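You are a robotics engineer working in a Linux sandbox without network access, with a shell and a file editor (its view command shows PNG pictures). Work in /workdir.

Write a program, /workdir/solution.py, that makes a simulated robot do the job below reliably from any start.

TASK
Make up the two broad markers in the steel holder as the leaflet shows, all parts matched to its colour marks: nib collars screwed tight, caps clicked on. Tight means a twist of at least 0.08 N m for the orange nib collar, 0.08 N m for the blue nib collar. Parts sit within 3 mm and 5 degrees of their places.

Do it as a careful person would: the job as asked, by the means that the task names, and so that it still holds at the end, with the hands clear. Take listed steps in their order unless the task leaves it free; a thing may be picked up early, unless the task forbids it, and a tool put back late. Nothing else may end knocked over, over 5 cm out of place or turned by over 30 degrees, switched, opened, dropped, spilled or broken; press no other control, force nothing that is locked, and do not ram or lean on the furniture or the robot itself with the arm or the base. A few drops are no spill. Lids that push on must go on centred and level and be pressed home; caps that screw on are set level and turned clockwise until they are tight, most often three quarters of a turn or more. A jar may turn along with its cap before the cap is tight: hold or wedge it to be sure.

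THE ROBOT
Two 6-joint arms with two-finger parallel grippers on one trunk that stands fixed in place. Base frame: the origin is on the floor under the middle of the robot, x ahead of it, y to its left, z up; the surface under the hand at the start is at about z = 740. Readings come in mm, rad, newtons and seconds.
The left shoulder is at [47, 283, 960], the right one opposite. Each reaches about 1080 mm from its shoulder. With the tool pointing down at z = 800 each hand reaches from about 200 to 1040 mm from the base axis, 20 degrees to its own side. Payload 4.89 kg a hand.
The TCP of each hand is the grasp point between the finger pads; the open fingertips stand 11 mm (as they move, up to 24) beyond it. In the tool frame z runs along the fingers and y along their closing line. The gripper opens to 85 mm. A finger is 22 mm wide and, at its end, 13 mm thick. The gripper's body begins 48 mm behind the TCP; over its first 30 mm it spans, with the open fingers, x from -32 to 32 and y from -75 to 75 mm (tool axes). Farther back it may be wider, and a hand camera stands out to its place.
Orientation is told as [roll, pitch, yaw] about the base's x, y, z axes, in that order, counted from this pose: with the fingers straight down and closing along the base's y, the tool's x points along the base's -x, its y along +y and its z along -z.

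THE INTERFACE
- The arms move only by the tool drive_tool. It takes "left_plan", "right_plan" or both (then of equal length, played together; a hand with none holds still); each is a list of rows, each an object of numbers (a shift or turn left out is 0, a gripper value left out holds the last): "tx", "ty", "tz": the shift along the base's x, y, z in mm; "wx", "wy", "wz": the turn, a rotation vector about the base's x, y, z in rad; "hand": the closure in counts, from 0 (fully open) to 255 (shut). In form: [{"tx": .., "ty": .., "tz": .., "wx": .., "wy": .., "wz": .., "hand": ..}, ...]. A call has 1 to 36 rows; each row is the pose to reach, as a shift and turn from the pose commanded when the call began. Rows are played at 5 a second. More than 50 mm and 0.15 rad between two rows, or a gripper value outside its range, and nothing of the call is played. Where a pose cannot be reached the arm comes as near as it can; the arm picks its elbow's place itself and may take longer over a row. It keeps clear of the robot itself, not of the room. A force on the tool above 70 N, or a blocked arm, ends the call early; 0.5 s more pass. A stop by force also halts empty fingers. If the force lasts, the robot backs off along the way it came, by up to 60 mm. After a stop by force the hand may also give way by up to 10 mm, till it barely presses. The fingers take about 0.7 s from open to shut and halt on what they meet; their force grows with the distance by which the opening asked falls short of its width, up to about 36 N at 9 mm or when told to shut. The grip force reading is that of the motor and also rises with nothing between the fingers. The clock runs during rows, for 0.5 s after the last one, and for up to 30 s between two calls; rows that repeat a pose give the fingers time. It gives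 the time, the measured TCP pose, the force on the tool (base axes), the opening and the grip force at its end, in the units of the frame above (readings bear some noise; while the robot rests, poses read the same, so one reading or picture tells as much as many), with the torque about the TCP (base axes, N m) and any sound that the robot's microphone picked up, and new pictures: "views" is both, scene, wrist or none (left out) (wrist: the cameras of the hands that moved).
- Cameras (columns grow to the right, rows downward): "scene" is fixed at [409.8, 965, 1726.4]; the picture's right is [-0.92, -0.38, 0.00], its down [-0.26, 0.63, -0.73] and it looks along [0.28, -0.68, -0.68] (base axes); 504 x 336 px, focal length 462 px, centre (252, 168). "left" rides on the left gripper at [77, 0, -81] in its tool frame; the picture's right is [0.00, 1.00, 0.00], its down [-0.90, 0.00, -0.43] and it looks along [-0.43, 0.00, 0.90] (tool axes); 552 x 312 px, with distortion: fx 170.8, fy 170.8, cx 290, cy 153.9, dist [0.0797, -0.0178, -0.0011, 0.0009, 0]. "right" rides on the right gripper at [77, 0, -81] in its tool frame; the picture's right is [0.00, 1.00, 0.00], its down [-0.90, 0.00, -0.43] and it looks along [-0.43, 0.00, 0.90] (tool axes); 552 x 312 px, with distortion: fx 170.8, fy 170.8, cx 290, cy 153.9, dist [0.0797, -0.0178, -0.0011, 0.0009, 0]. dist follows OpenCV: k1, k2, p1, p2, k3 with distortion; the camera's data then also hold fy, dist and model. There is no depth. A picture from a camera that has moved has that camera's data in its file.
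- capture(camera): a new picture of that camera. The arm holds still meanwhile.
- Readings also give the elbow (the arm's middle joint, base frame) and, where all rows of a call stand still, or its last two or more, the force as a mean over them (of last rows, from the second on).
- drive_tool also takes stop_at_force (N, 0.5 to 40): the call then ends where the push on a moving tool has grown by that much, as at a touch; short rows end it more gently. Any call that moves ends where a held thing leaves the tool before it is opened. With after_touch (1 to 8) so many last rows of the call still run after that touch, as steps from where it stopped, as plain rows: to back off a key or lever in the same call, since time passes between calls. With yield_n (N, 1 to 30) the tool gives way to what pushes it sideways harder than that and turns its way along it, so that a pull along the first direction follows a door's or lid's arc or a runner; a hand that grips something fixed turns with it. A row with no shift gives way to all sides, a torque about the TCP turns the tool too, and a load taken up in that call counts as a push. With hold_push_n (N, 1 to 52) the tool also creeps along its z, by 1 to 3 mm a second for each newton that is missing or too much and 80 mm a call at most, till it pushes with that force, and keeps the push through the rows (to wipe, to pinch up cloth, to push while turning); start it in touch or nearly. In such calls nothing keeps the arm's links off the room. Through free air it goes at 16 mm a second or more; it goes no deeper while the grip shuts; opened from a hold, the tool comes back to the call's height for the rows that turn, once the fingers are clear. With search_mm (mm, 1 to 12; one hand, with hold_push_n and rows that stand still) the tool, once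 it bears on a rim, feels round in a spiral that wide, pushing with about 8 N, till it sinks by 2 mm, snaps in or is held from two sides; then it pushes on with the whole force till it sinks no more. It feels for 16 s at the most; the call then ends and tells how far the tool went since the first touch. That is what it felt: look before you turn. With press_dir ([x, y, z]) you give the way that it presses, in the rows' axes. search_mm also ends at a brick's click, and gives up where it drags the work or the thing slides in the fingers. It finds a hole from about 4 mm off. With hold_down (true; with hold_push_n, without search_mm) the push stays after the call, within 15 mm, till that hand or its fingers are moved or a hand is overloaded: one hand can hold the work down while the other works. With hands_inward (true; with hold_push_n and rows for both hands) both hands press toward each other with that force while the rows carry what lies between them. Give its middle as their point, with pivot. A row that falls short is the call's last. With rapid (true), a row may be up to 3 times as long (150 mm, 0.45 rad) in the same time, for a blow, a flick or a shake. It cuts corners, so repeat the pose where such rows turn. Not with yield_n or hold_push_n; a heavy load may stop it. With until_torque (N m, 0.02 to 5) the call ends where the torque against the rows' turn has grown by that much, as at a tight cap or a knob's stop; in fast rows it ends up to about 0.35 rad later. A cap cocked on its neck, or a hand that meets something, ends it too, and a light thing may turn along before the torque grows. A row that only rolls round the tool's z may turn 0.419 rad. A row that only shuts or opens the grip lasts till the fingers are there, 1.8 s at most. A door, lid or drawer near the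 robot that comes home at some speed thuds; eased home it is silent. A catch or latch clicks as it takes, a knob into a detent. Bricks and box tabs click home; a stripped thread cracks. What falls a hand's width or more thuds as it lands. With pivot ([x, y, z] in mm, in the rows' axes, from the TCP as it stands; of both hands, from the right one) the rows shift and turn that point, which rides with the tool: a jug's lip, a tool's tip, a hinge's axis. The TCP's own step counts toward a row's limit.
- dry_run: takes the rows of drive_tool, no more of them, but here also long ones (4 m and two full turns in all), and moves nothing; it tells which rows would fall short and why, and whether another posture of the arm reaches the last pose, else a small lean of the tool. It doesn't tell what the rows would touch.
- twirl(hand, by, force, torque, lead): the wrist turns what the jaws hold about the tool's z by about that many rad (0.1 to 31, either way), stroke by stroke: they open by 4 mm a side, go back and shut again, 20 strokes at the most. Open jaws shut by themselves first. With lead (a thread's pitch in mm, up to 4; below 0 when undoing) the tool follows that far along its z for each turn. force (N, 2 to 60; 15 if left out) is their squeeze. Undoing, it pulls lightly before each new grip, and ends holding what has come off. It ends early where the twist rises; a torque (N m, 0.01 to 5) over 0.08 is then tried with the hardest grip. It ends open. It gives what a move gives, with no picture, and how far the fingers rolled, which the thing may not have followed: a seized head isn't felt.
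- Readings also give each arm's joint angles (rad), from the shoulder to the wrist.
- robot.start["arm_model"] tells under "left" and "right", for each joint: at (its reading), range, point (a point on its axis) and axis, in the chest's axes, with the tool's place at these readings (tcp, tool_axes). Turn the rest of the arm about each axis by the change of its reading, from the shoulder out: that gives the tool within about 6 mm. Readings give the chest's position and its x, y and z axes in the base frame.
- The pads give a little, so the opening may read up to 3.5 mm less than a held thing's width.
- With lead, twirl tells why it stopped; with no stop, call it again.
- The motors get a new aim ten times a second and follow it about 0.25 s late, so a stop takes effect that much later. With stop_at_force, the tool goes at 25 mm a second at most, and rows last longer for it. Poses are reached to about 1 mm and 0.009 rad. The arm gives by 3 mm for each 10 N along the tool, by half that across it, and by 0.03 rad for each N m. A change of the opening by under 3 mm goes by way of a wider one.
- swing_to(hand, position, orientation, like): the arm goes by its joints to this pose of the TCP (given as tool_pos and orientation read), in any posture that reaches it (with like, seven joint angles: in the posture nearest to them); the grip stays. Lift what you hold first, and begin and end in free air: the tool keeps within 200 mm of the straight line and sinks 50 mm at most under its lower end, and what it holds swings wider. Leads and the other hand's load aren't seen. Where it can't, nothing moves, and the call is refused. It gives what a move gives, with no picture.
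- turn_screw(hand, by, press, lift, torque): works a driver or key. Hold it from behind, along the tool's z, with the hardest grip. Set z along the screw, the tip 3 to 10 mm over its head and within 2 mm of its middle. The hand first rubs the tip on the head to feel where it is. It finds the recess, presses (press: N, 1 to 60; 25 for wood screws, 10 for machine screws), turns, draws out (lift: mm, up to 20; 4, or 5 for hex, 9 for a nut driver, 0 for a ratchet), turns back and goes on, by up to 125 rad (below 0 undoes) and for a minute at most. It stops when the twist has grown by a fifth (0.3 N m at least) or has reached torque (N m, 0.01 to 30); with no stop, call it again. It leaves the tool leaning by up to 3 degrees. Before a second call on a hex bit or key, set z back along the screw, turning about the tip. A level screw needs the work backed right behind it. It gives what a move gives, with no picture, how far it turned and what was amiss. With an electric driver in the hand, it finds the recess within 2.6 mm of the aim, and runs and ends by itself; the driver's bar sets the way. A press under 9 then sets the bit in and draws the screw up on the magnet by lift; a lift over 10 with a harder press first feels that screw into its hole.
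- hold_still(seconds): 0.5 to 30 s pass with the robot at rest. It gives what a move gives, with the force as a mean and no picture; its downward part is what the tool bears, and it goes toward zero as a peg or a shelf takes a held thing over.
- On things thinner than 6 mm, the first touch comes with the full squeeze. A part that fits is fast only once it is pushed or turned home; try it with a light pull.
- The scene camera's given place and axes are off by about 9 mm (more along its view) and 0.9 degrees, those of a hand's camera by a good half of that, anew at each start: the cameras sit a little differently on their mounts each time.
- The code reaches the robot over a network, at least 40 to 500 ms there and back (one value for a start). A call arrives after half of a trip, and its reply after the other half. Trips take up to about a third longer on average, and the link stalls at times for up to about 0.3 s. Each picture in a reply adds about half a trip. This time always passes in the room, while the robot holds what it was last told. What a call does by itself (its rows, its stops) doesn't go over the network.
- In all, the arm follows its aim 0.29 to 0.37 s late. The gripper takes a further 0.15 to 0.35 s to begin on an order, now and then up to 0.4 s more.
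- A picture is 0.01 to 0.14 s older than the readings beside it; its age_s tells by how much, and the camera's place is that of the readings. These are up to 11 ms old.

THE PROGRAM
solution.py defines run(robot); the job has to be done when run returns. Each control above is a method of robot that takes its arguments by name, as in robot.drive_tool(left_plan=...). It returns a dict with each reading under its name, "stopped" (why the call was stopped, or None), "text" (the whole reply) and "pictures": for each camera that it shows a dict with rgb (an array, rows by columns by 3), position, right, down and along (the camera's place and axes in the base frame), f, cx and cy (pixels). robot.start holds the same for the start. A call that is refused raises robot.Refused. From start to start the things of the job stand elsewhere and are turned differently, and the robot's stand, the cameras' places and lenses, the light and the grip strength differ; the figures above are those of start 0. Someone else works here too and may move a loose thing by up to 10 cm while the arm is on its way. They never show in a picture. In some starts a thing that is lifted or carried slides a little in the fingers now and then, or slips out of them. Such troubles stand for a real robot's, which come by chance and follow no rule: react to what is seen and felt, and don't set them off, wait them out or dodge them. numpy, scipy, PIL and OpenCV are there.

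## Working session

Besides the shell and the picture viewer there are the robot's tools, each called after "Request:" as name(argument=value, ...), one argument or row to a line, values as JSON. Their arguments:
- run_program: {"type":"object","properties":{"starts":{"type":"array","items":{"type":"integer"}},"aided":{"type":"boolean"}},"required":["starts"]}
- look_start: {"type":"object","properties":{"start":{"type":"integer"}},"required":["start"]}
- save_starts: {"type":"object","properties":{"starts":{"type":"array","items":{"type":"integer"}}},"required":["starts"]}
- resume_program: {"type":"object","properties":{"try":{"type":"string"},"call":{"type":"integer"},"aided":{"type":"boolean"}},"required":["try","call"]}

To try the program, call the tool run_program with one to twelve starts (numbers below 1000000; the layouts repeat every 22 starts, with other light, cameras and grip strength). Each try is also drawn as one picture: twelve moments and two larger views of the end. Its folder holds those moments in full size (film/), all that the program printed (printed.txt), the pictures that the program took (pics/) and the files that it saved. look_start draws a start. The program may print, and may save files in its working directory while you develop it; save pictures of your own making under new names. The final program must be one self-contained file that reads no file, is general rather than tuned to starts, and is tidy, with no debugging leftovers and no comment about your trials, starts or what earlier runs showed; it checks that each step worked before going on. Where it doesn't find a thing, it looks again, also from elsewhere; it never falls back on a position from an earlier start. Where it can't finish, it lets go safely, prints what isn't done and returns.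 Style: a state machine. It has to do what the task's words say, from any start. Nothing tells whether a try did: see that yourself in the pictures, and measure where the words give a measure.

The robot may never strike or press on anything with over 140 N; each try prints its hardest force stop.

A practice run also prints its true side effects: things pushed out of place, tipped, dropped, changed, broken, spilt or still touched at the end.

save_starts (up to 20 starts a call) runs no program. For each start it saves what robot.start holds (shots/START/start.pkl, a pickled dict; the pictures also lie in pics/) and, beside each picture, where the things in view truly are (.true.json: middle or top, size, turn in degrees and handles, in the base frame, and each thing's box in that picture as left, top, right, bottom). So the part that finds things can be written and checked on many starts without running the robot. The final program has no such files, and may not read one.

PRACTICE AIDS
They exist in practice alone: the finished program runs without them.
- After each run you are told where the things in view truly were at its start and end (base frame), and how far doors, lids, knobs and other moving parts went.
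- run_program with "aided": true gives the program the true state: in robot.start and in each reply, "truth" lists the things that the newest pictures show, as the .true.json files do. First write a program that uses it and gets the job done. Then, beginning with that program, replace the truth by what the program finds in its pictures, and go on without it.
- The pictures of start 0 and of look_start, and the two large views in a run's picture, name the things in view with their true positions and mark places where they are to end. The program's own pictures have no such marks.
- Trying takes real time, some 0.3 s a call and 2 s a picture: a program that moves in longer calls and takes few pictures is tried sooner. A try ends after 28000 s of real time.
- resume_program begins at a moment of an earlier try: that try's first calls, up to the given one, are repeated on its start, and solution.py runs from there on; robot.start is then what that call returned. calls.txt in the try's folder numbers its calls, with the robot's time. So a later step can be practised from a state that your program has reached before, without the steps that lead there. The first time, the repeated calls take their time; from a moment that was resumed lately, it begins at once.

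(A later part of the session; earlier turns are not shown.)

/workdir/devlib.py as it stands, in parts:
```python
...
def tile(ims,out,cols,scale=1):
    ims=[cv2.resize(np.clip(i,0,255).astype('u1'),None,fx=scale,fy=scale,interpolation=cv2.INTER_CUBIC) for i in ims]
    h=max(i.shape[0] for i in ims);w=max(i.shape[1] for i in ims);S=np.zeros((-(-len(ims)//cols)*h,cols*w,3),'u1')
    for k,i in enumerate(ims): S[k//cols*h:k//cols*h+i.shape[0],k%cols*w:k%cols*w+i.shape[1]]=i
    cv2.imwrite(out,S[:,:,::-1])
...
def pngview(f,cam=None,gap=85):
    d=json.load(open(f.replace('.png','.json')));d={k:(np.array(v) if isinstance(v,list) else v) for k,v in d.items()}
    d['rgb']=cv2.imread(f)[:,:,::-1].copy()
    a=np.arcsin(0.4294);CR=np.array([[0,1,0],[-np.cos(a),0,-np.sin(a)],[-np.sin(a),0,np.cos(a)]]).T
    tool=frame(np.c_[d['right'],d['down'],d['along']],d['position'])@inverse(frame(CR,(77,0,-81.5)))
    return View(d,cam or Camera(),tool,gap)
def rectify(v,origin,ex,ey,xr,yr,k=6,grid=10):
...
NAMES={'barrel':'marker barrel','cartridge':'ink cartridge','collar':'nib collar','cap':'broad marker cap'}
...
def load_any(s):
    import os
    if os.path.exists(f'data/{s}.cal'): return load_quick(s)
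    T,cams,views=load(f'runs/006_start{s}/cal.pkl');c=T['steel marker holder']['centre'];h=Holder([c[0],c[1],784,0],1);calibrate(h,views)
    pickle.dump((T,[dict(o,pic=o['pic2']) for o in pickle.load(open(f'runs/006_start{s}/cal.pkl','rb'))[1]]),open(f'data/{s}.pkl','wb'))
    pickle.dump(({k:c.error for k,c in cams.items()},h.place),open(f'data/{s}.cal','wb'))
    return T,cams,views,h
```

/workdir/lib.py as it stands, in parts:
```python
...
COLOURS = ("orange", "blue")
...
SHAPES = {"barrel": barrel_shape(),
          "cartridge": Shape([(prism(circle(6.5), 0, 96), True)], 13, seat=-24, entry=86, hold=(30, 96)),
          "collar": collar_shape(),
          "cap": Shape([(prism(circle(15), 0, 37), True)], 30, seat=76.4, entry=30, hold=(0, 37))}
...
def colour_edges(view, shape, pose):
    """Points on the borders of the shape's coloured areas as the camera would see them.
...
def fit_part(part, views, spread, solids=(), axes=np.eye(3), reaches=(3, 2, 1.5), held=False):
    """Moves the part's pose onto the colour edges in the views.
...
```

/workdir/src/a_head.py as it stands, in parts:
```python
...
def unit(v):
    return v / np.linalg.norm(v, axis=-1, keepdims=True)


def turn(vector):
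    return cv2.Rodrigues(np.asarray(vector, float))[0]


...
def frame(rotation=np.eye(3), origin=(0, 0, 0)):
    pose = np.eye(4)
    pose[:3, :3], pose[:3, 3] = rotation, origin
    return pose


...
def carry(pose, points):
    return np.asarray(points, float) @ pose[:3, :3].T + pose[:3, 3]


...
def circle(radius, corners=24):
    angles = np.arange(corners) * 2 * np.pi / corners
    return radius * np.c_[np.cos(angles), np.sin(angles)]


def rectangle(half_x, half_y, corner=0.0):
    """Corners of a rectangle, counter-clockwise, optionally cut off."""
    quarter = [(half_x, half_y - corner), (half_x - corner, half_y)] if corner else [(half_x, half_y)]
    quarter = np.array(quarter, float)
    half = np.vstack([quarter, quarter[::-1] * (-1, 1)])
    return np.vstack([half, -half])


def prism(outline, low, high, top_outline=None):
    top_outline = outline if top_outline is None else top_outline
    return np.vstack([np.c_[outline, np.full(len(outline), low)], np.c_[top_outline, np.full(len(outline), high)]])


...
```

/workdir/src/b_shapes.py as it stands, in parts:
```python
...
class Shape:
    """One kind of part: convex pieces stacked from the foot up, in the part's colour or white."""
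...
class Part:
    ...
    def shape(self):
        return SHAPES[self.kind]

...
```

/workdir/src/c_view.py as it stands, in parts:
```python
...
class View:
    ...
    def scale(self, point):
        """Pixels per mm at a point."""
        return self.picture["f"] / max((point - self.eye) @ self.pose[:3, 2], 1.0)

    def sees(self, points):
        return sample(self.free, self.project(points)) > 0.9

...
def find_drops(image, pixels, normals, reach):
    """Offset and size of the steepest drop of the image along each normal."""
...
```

View /workdir/tmp/a.png

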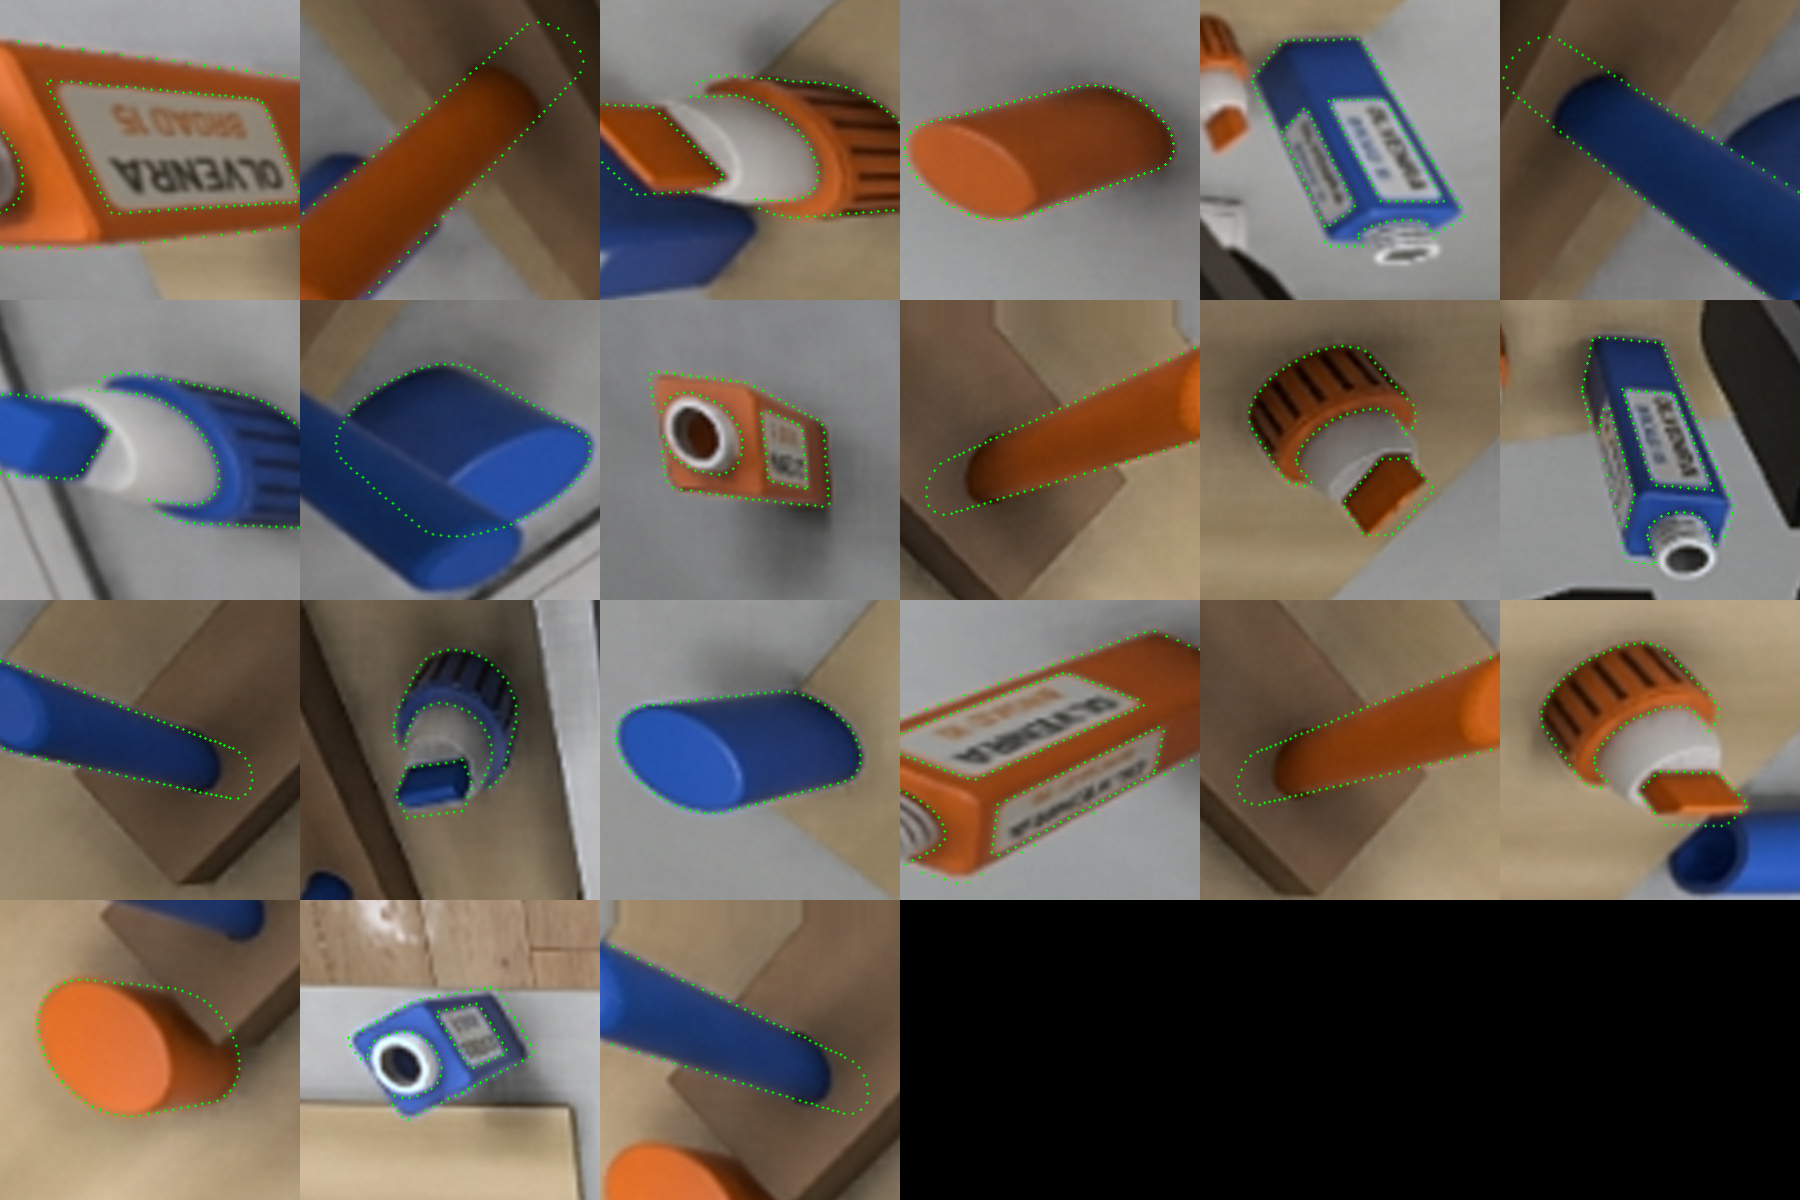

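```bash
cd /workdir && cat > t4.py <<'EOF'
from devlib import *
import sys,lib
kind=sys.argv[1]
def mk(p):
    if kind=='barrel':
        label = np.array([(16, -p['lw'], p['l0']), (16, p['lw'], p['l0']), (16, p['lw'], p['l1']), (16, -p['lw'], p['l1'])])
        pieces = [(prism(rectangle(p['h'], p['h'], p['c']), p['z0'], p['z1']), True), (prism(circle(p['nr']), p['z1'], 90), False)]
        return Shape(pieces,32,0,0,(0,0),[label @ turn(Z * q * np.pi / 2).T for q in range(4)],True)
    if kind=='collar':
        return Shape([(prism(circle(p['r']), p['z0'], p['z1'],circle(p['r1'])), True), (prism(circle(p['s0']), p['z1'], p['z2'], circle(p['s1'])), False),(prism(rectangle(p['nx'], p['ny']), p['z2'], p['z3']), True)],30,0,0,0)
    return Shape([(prism(circle(p['r']), p['z0'], p['z1'],circle(p['r1'])), True)],30 if kind=='cap' else 13,0,0,0)
P={'barrel':dict(lw=10.5,l0=32,l1=76,h=16,c=1.5,z0=0,z1=81,nr=10.5),'collar':dict(r=15,r1=15,z0=0,z1=25,s0=11,s1=9.8,z2=42,nx=3.3,ny=7.5,z3=53.5),'cap':dict(r=15,r1=15,z0=0,z1=37),'cartridge':dict(r=6.5,r1=6.5,z0=24,z1=96)}[kind]
Shape.sample_surface=lambda *a:None
items=[]
for s in (1,13,0,2,3,4,7,9):
    T,cams,views,h=load_any(s)
    for c in COLOURS:
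        t=T.get(c+' '+NAMES[kind])
        if not t or t['tilt']>0: continue
        p=Part(c,kind,frame(turn(Z*np.radians(t['yaw']+90)),[*t['centre'][:2],t['foot_top_z'][0]]))
        vs=sorted([v for v in views if v.sees(carry(p.pose,p.shape.corners)).mean()>.9],key=lambda v:-v.scale(p.middle))[:5]
        items.append((p,vs))
def cost(P):
    S=mk(P);e=[]
    for p,vs in items:
        for v in vs:
            _,px,n=colour_edges(v,S,p.pose);o,d=find_drops(v.strength[p.colour],px,n,2);e.append(np.where(d>7,np.log1p((o/0.5)**2),2.8))
    return np.concatenate(e).mean()
for it in range(4):
    SHAPES[kind]=mk(P)
    for p,vs in items: fit_part(p,vs,(5,5,0,0,0,0.2))
    for k in P:
        ds=np.array([-1,-.5,0,.5,1])*(1 if it<2 else .6)*(1.5 if k[0] in 'zl' else .6);c=[cost({**P,k:P[k]+d}) for d in ds]
        a=np.polyfit(ds,c,2);P[k]+=np.clip(-a[1]/2/a[0],ds[0],ds[-1]) if a[0]>0 else ds[np.argmin(c)]
    print(kind,'%.3f'%cost(P),{k:round(float(x),2) for k,x in P.items()})
EOF
(python3 t4.py barrel; python3 t4.py cap) > tmp/o1 & (python3 t4.py collar; python3 t4.py cartridge) > tmp/o2; wait; cat tmp/o1 tmp/o2
cat > t2.py <<'EOF'
from devlib import *
T,cams,views,h=load_any(0)
t=T['broad marker leaflet'];print(t,h.place)
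ims=[]
for s,vi in ((1,None),(7,None),(2,None)):
    T,cams,views,h=load_any(s)
    c=h.place[:3]+[115,0,-10]
    v=min([v for v in views if v.sees(c+np.array([[-20,-55,0],[-20,55,0],[20,55,0],[20,-55,0]])).all()],key=lambda v:np.linalg.norm((v.eye-c)[:2]))
    ims.append(rectify(v,c,-Y,X,(-70,70),(-40,40),4))
    v=min(views,key=lambda v:np.linalg.norm((v.eye-h.place[:3])[:2]) if v.sees(h.place[:3]+np.array([[-45,-90,-36],[-45,90,-36],[45,90,-36],[45,-90,-36]])).all() else 1e9)
    ims.append(rectify(v,h.place[:3]-[0,0,28],-Y,X,(-110,110),(-60,60),3))
tile([np.clip(i*1.3,0,255) for i in ims],'tmp/a.png',2)
EOF
python3 t2.py
```

```text
barrel 0.623 {'lw': 10.2, 'l0': 32.18, 'l1': 74.5, 'h': 15.4, 'c': 1.69, 'z0': 1.41, 'z1': 80.61, 'nr': 9.9}
barrel 0.540 {'lw': 10.21, 'l0': 32.37, 'l1': 75.13, 'h': 15.38, 'c': 1.84, 'z0': 1.22, 'z1': 80.32, 'nr': 9.77}
barrel 0.526 {'lw': 10.21, 'l0': 32.47, 'l1': 75.2, 'h': 15.42, 'c': 1.91, 'z0': 1.47, 'z1': 80.23, 'nr': 9.7}
barrel 0.522 {'lw': 10.2, 'l0': 32.57, 'l1': 75.24, 'h': 15.46, 'c': 2.06, 'z0': 1.53, 'z1': 80.2, 'nr': 9.67}
cap 0.610 {'r': 14.4, 'r1': 14.62, 'z0': 0.31, 'z1': 37.0}
cap 0.607 {'r': 14.46, 'r1': 14.63, 'z0': 0.53, 'z1': 36.95}
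cap 0.599 {'r': 14.58, 'r1': 14.63, 'z0': 0.63, 'z1': 36.97}
cap 0.596 {'r': 14.57, 'r1': 14.62, 'z0': 0.61, 'z1': 36.97}
collar 0.721 {'r': 14.4, 'r1': 14.69, 'z0': 0.55, 'z1': 24.74, 's0': 11.0, 's1': 10.08, 'z2': 41.7, 'nx': 3.0, 'ny': 7.37, 'z3': 53.29}
collar 0.691 {'r': 14.14, 'r1': 14.66, 'z0': 0.31, 'z1': 24.76, 's0': 10.97, 's1': 10.37, 'z2': 41.44, 'nx': 2.88, 'ny': 7.33, 'z3': 53.28}
collar 0.667 {'r': 13.98, 'r1': 14.73, 'z0': 0.07, 'z1': 24.67, 's0': 10.92, 's1': 10.23, 'z2': 41.27, 'nx': 2.81, 'ny': 7.34, 'z3': 54.18}
collar 0.666 {'r': 13.95, 'r1': 14.76, 'z0': 0.04, 'z1': 24.64, 's0': 10.9, 's1': 10.33, 'z2': 41.22, 'nx': 2.75, 'ny': 7.24, 'z3': 53.97}
cartridge 0.501 {'r': 6.33, 'r1': 6.13, 'z0': 23.97, 'z1': 95.44}
cartridge 0.457 {'r': 6.47, 'r1': 6.16, 'z0': 24.04, 'z1': 95.29}
cartridge 0.451 {'r': 6.49, 'r1': 6.2, 'z0': 23.96, 'z1': 95.21}
cartridge 0.456 {'r': 6.46, 'r1': 6.22, 'z0': 24.01, 'z1': 95.16}
{'name': 'broad marker leaflet', 'centre': [1078.0, 108.0, 873.0], 'size': [420.0, 193.0, 265.0], 'yaw': -99.0, 'tilt': 0, 'foot_top_z': [740.0, 1005.0]} [725.47  75.71 783.5   -0.  ]
```

View /workdir/tmp/a.png

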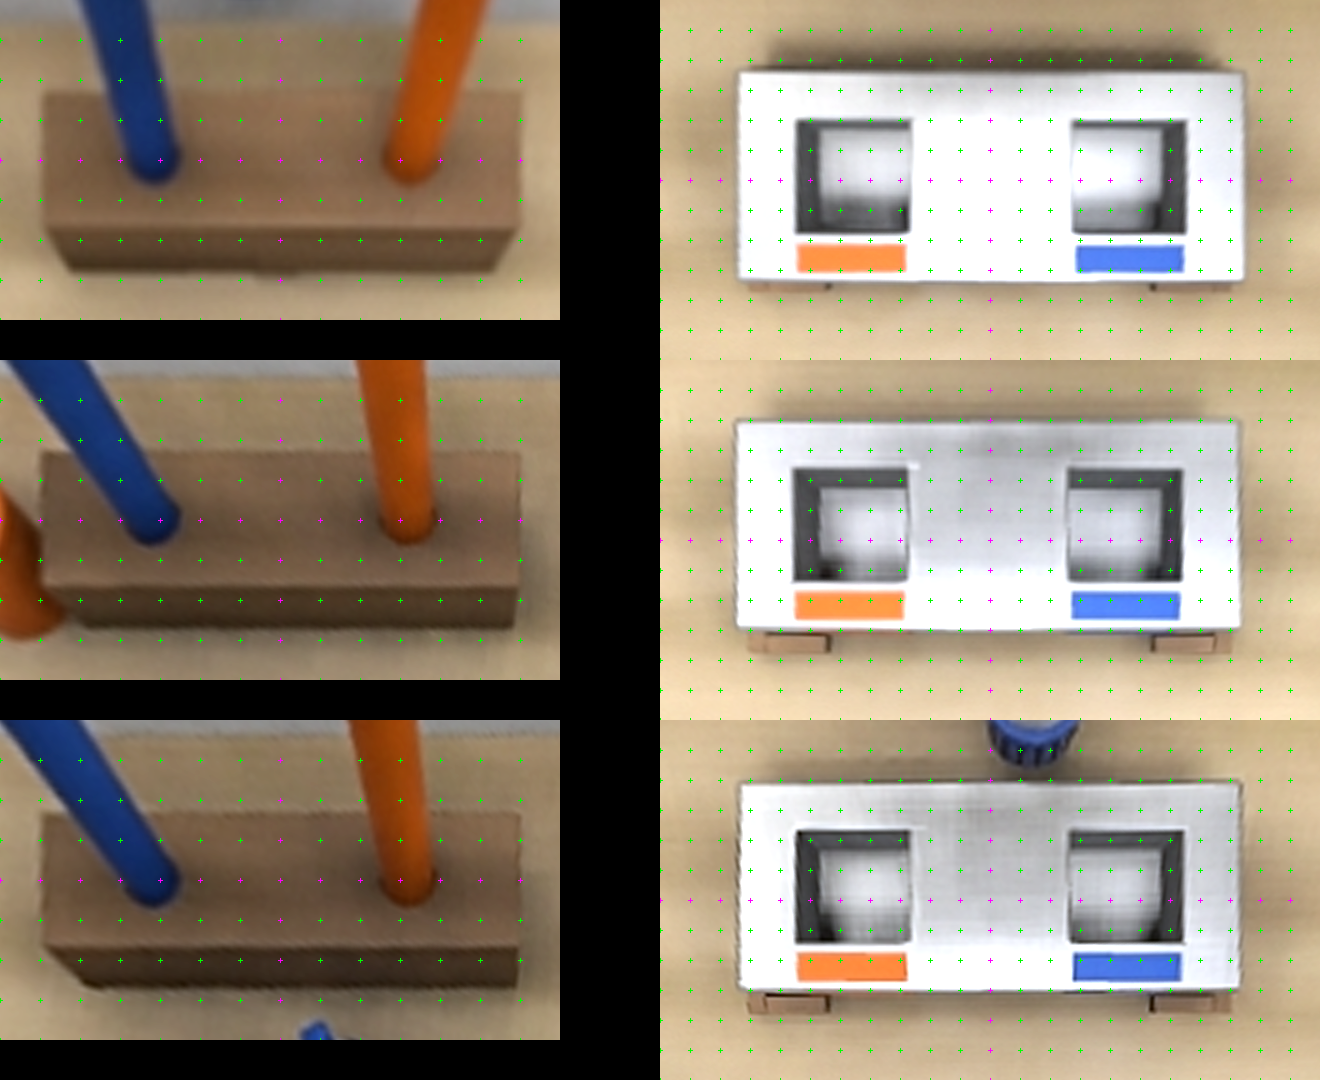

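```bash
cd /workdir && cat > t2.py <<'EOF'
from devlib import *
T,cams,views,h=load_any(0)
ims=[]
R=turn(Z*np.radians(-9));up=R@unit(np.array([134,0,265.]));o=np.array([1078,108,740])+R@[-96.5,0,0]
for f in ('003','005'):
    v=pngview(f'runs/004_start0/pics/{f}_left.png',cams['left'])
    ims.append(rectify(v,o,-R@Y,up,(-230,230),(-20,320),2,grid=20))
for s in (4,7,2,9):
    T,cams,views,h=load_any(s);t=T['broad marker leaflet']
    R=turn(Z*np.radians(t['yaw']+90));up=R@unit(np.array([134,0,265.]));o=np.array([*t['centre'][:2],740])+R@[-96.5,0,0]
    pts=o+np.array([a*up+b*R@Y for a in (30,100,170) for b in (-150,0,150)])
    n=[v.sees(pts).sum() for v in views];print(n);v=views[np.argmax(n)]
    ims.append(rectify(v,o,-R@Y,up,(-230,230),(-20,320),2,grid=20))
tile(ims,'tmp/a.png',2)
EOF
python3 t2.py
```

```text
[np.int64(3), np.int64(0), np.int64(6), np.int64(2), np.int64(3), np.int64(7), np.int64(0), np.int64(1), np.int64(0), np.int64(1), np.int64(7), np.int64(0), np.int64(2), np.int64(0)]
[np.int64(1), np.int64(3), np.int64(2), np.int64(3), np.int64(3), np.int64(8), np.int64(1), np.int64(1), np.int64(0), np.int64(1), np.int64(7), np.int64(1), np.int64(1), np.int64(0)]
[np.int64(2), np.int64(3), np.int64(8), np.int64(6), np.int64(4), np.int64(7), np.int64(3), np.int64(1), np.int64(0), np.int64(4), np.int64(7), np.int64(3), np.int64(3), np.int64(0)]
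[np.int64(3), np.int64(1), np.int64(4), np.int64(5), np.int64(3), np.int64(6), np.int64(0), np.int64(1), np.int64(0), np.int64(1), np.int64(6), np.int64(1), np.int64(1), np.int64(0)]
```

View /workdir/tmp/a.png

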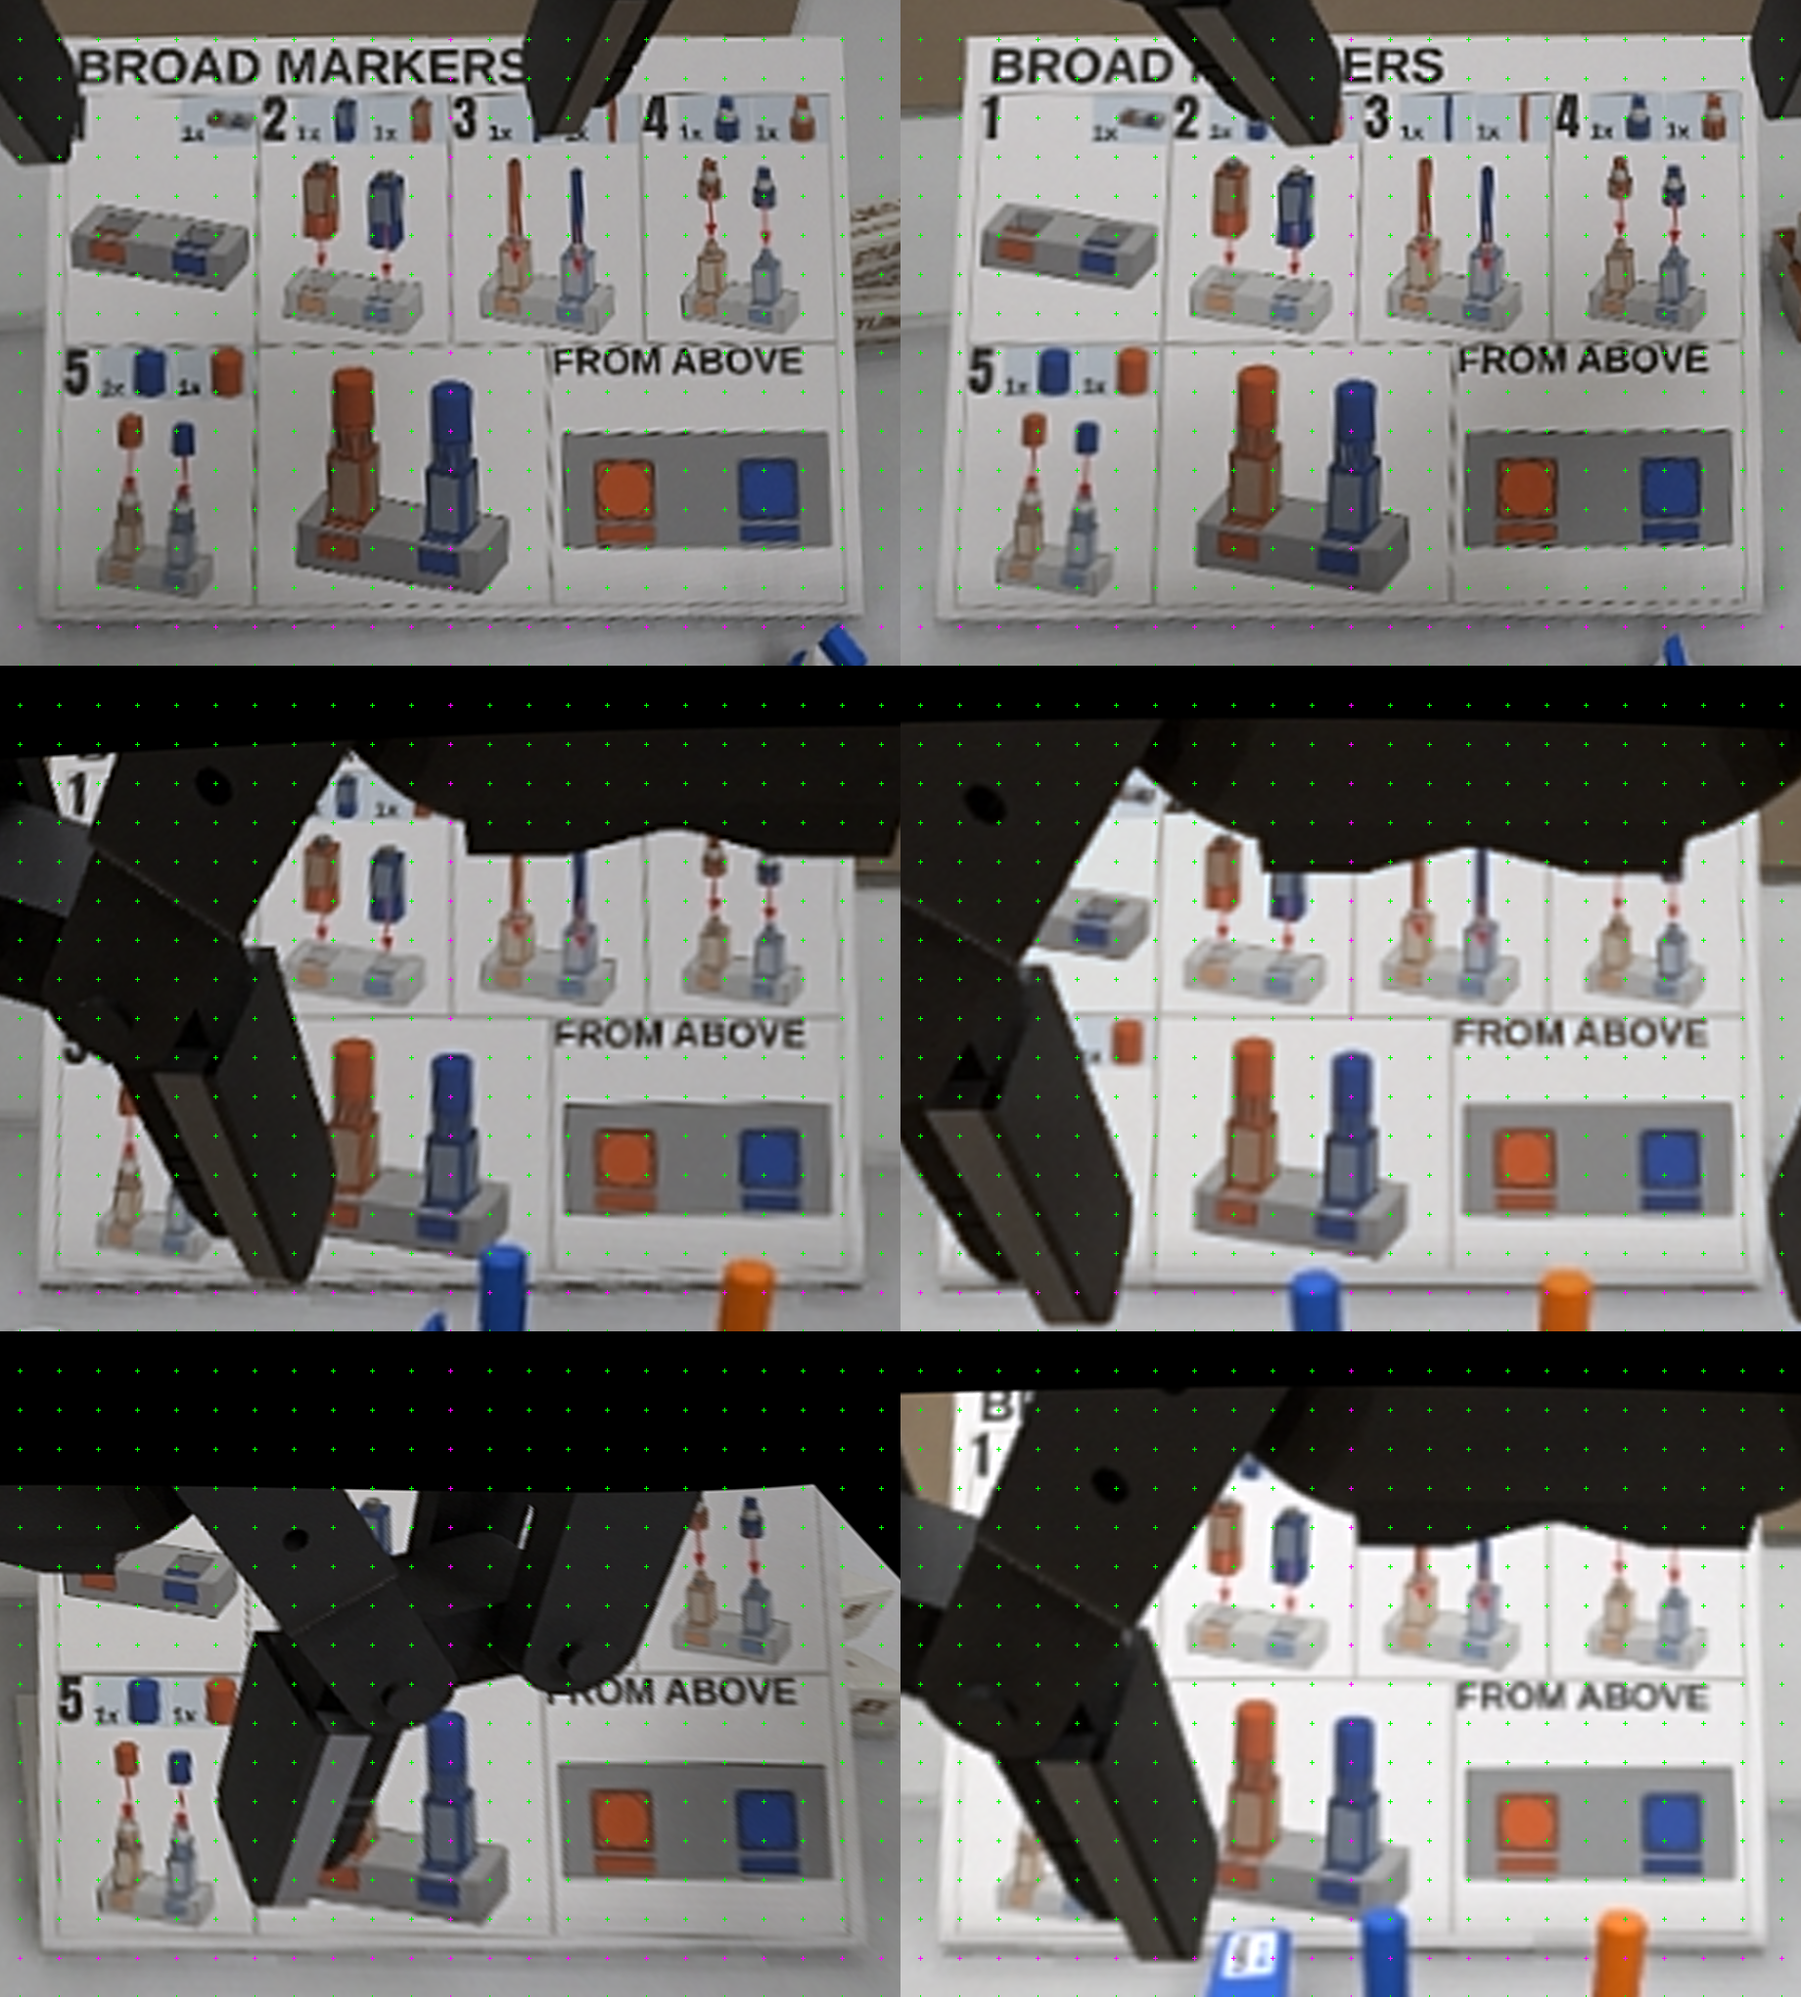

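```bash
cd /workdir && cat > t2.py <<'EOF'
from devlib import *
T,cams,views,h=load_any(0)
ims=[]
for lean in (35,):
  a=np.radians(lean);U=np.array([np.sin(a),0,np.cos(a)])
  R=turn(Z*np.radians(-9));up=R@U;o=np.array([1078,108,740])+R@[-96.5,0,0]
  for f in ('002','005'):
    v=pngview(f'runs/004_start0/pics/{f}_left.png',cams['left'])
    ims.append(rectify(v,o,-R@Y,up,(-220,220),(-20,340),2,grid=20))
  for s in (7,2):
    T,cams,views,h=load_any(s);t=T['broad marker leaflet']
    R=turn(Z*np.radians(t['yaw']+90));up=R@U;o=np.array([*t['centre'][:2],740])+R@[-96.5,0,0]
    pts=o+np.array([a*up+b*R@Y for a in (30,100,170) for b in (-150,0,150)])
    n=[v.sees(pts).sum() for v in views];v=views[np.argmax(n)]
    ims.append(rectify(v,o,-R@Y,up,(-220,220),(-20,340),2,grid=20))
tile(ims,'tmp/a.png',2)
EOF
python3 t2.py
```

```text
(no output)
```

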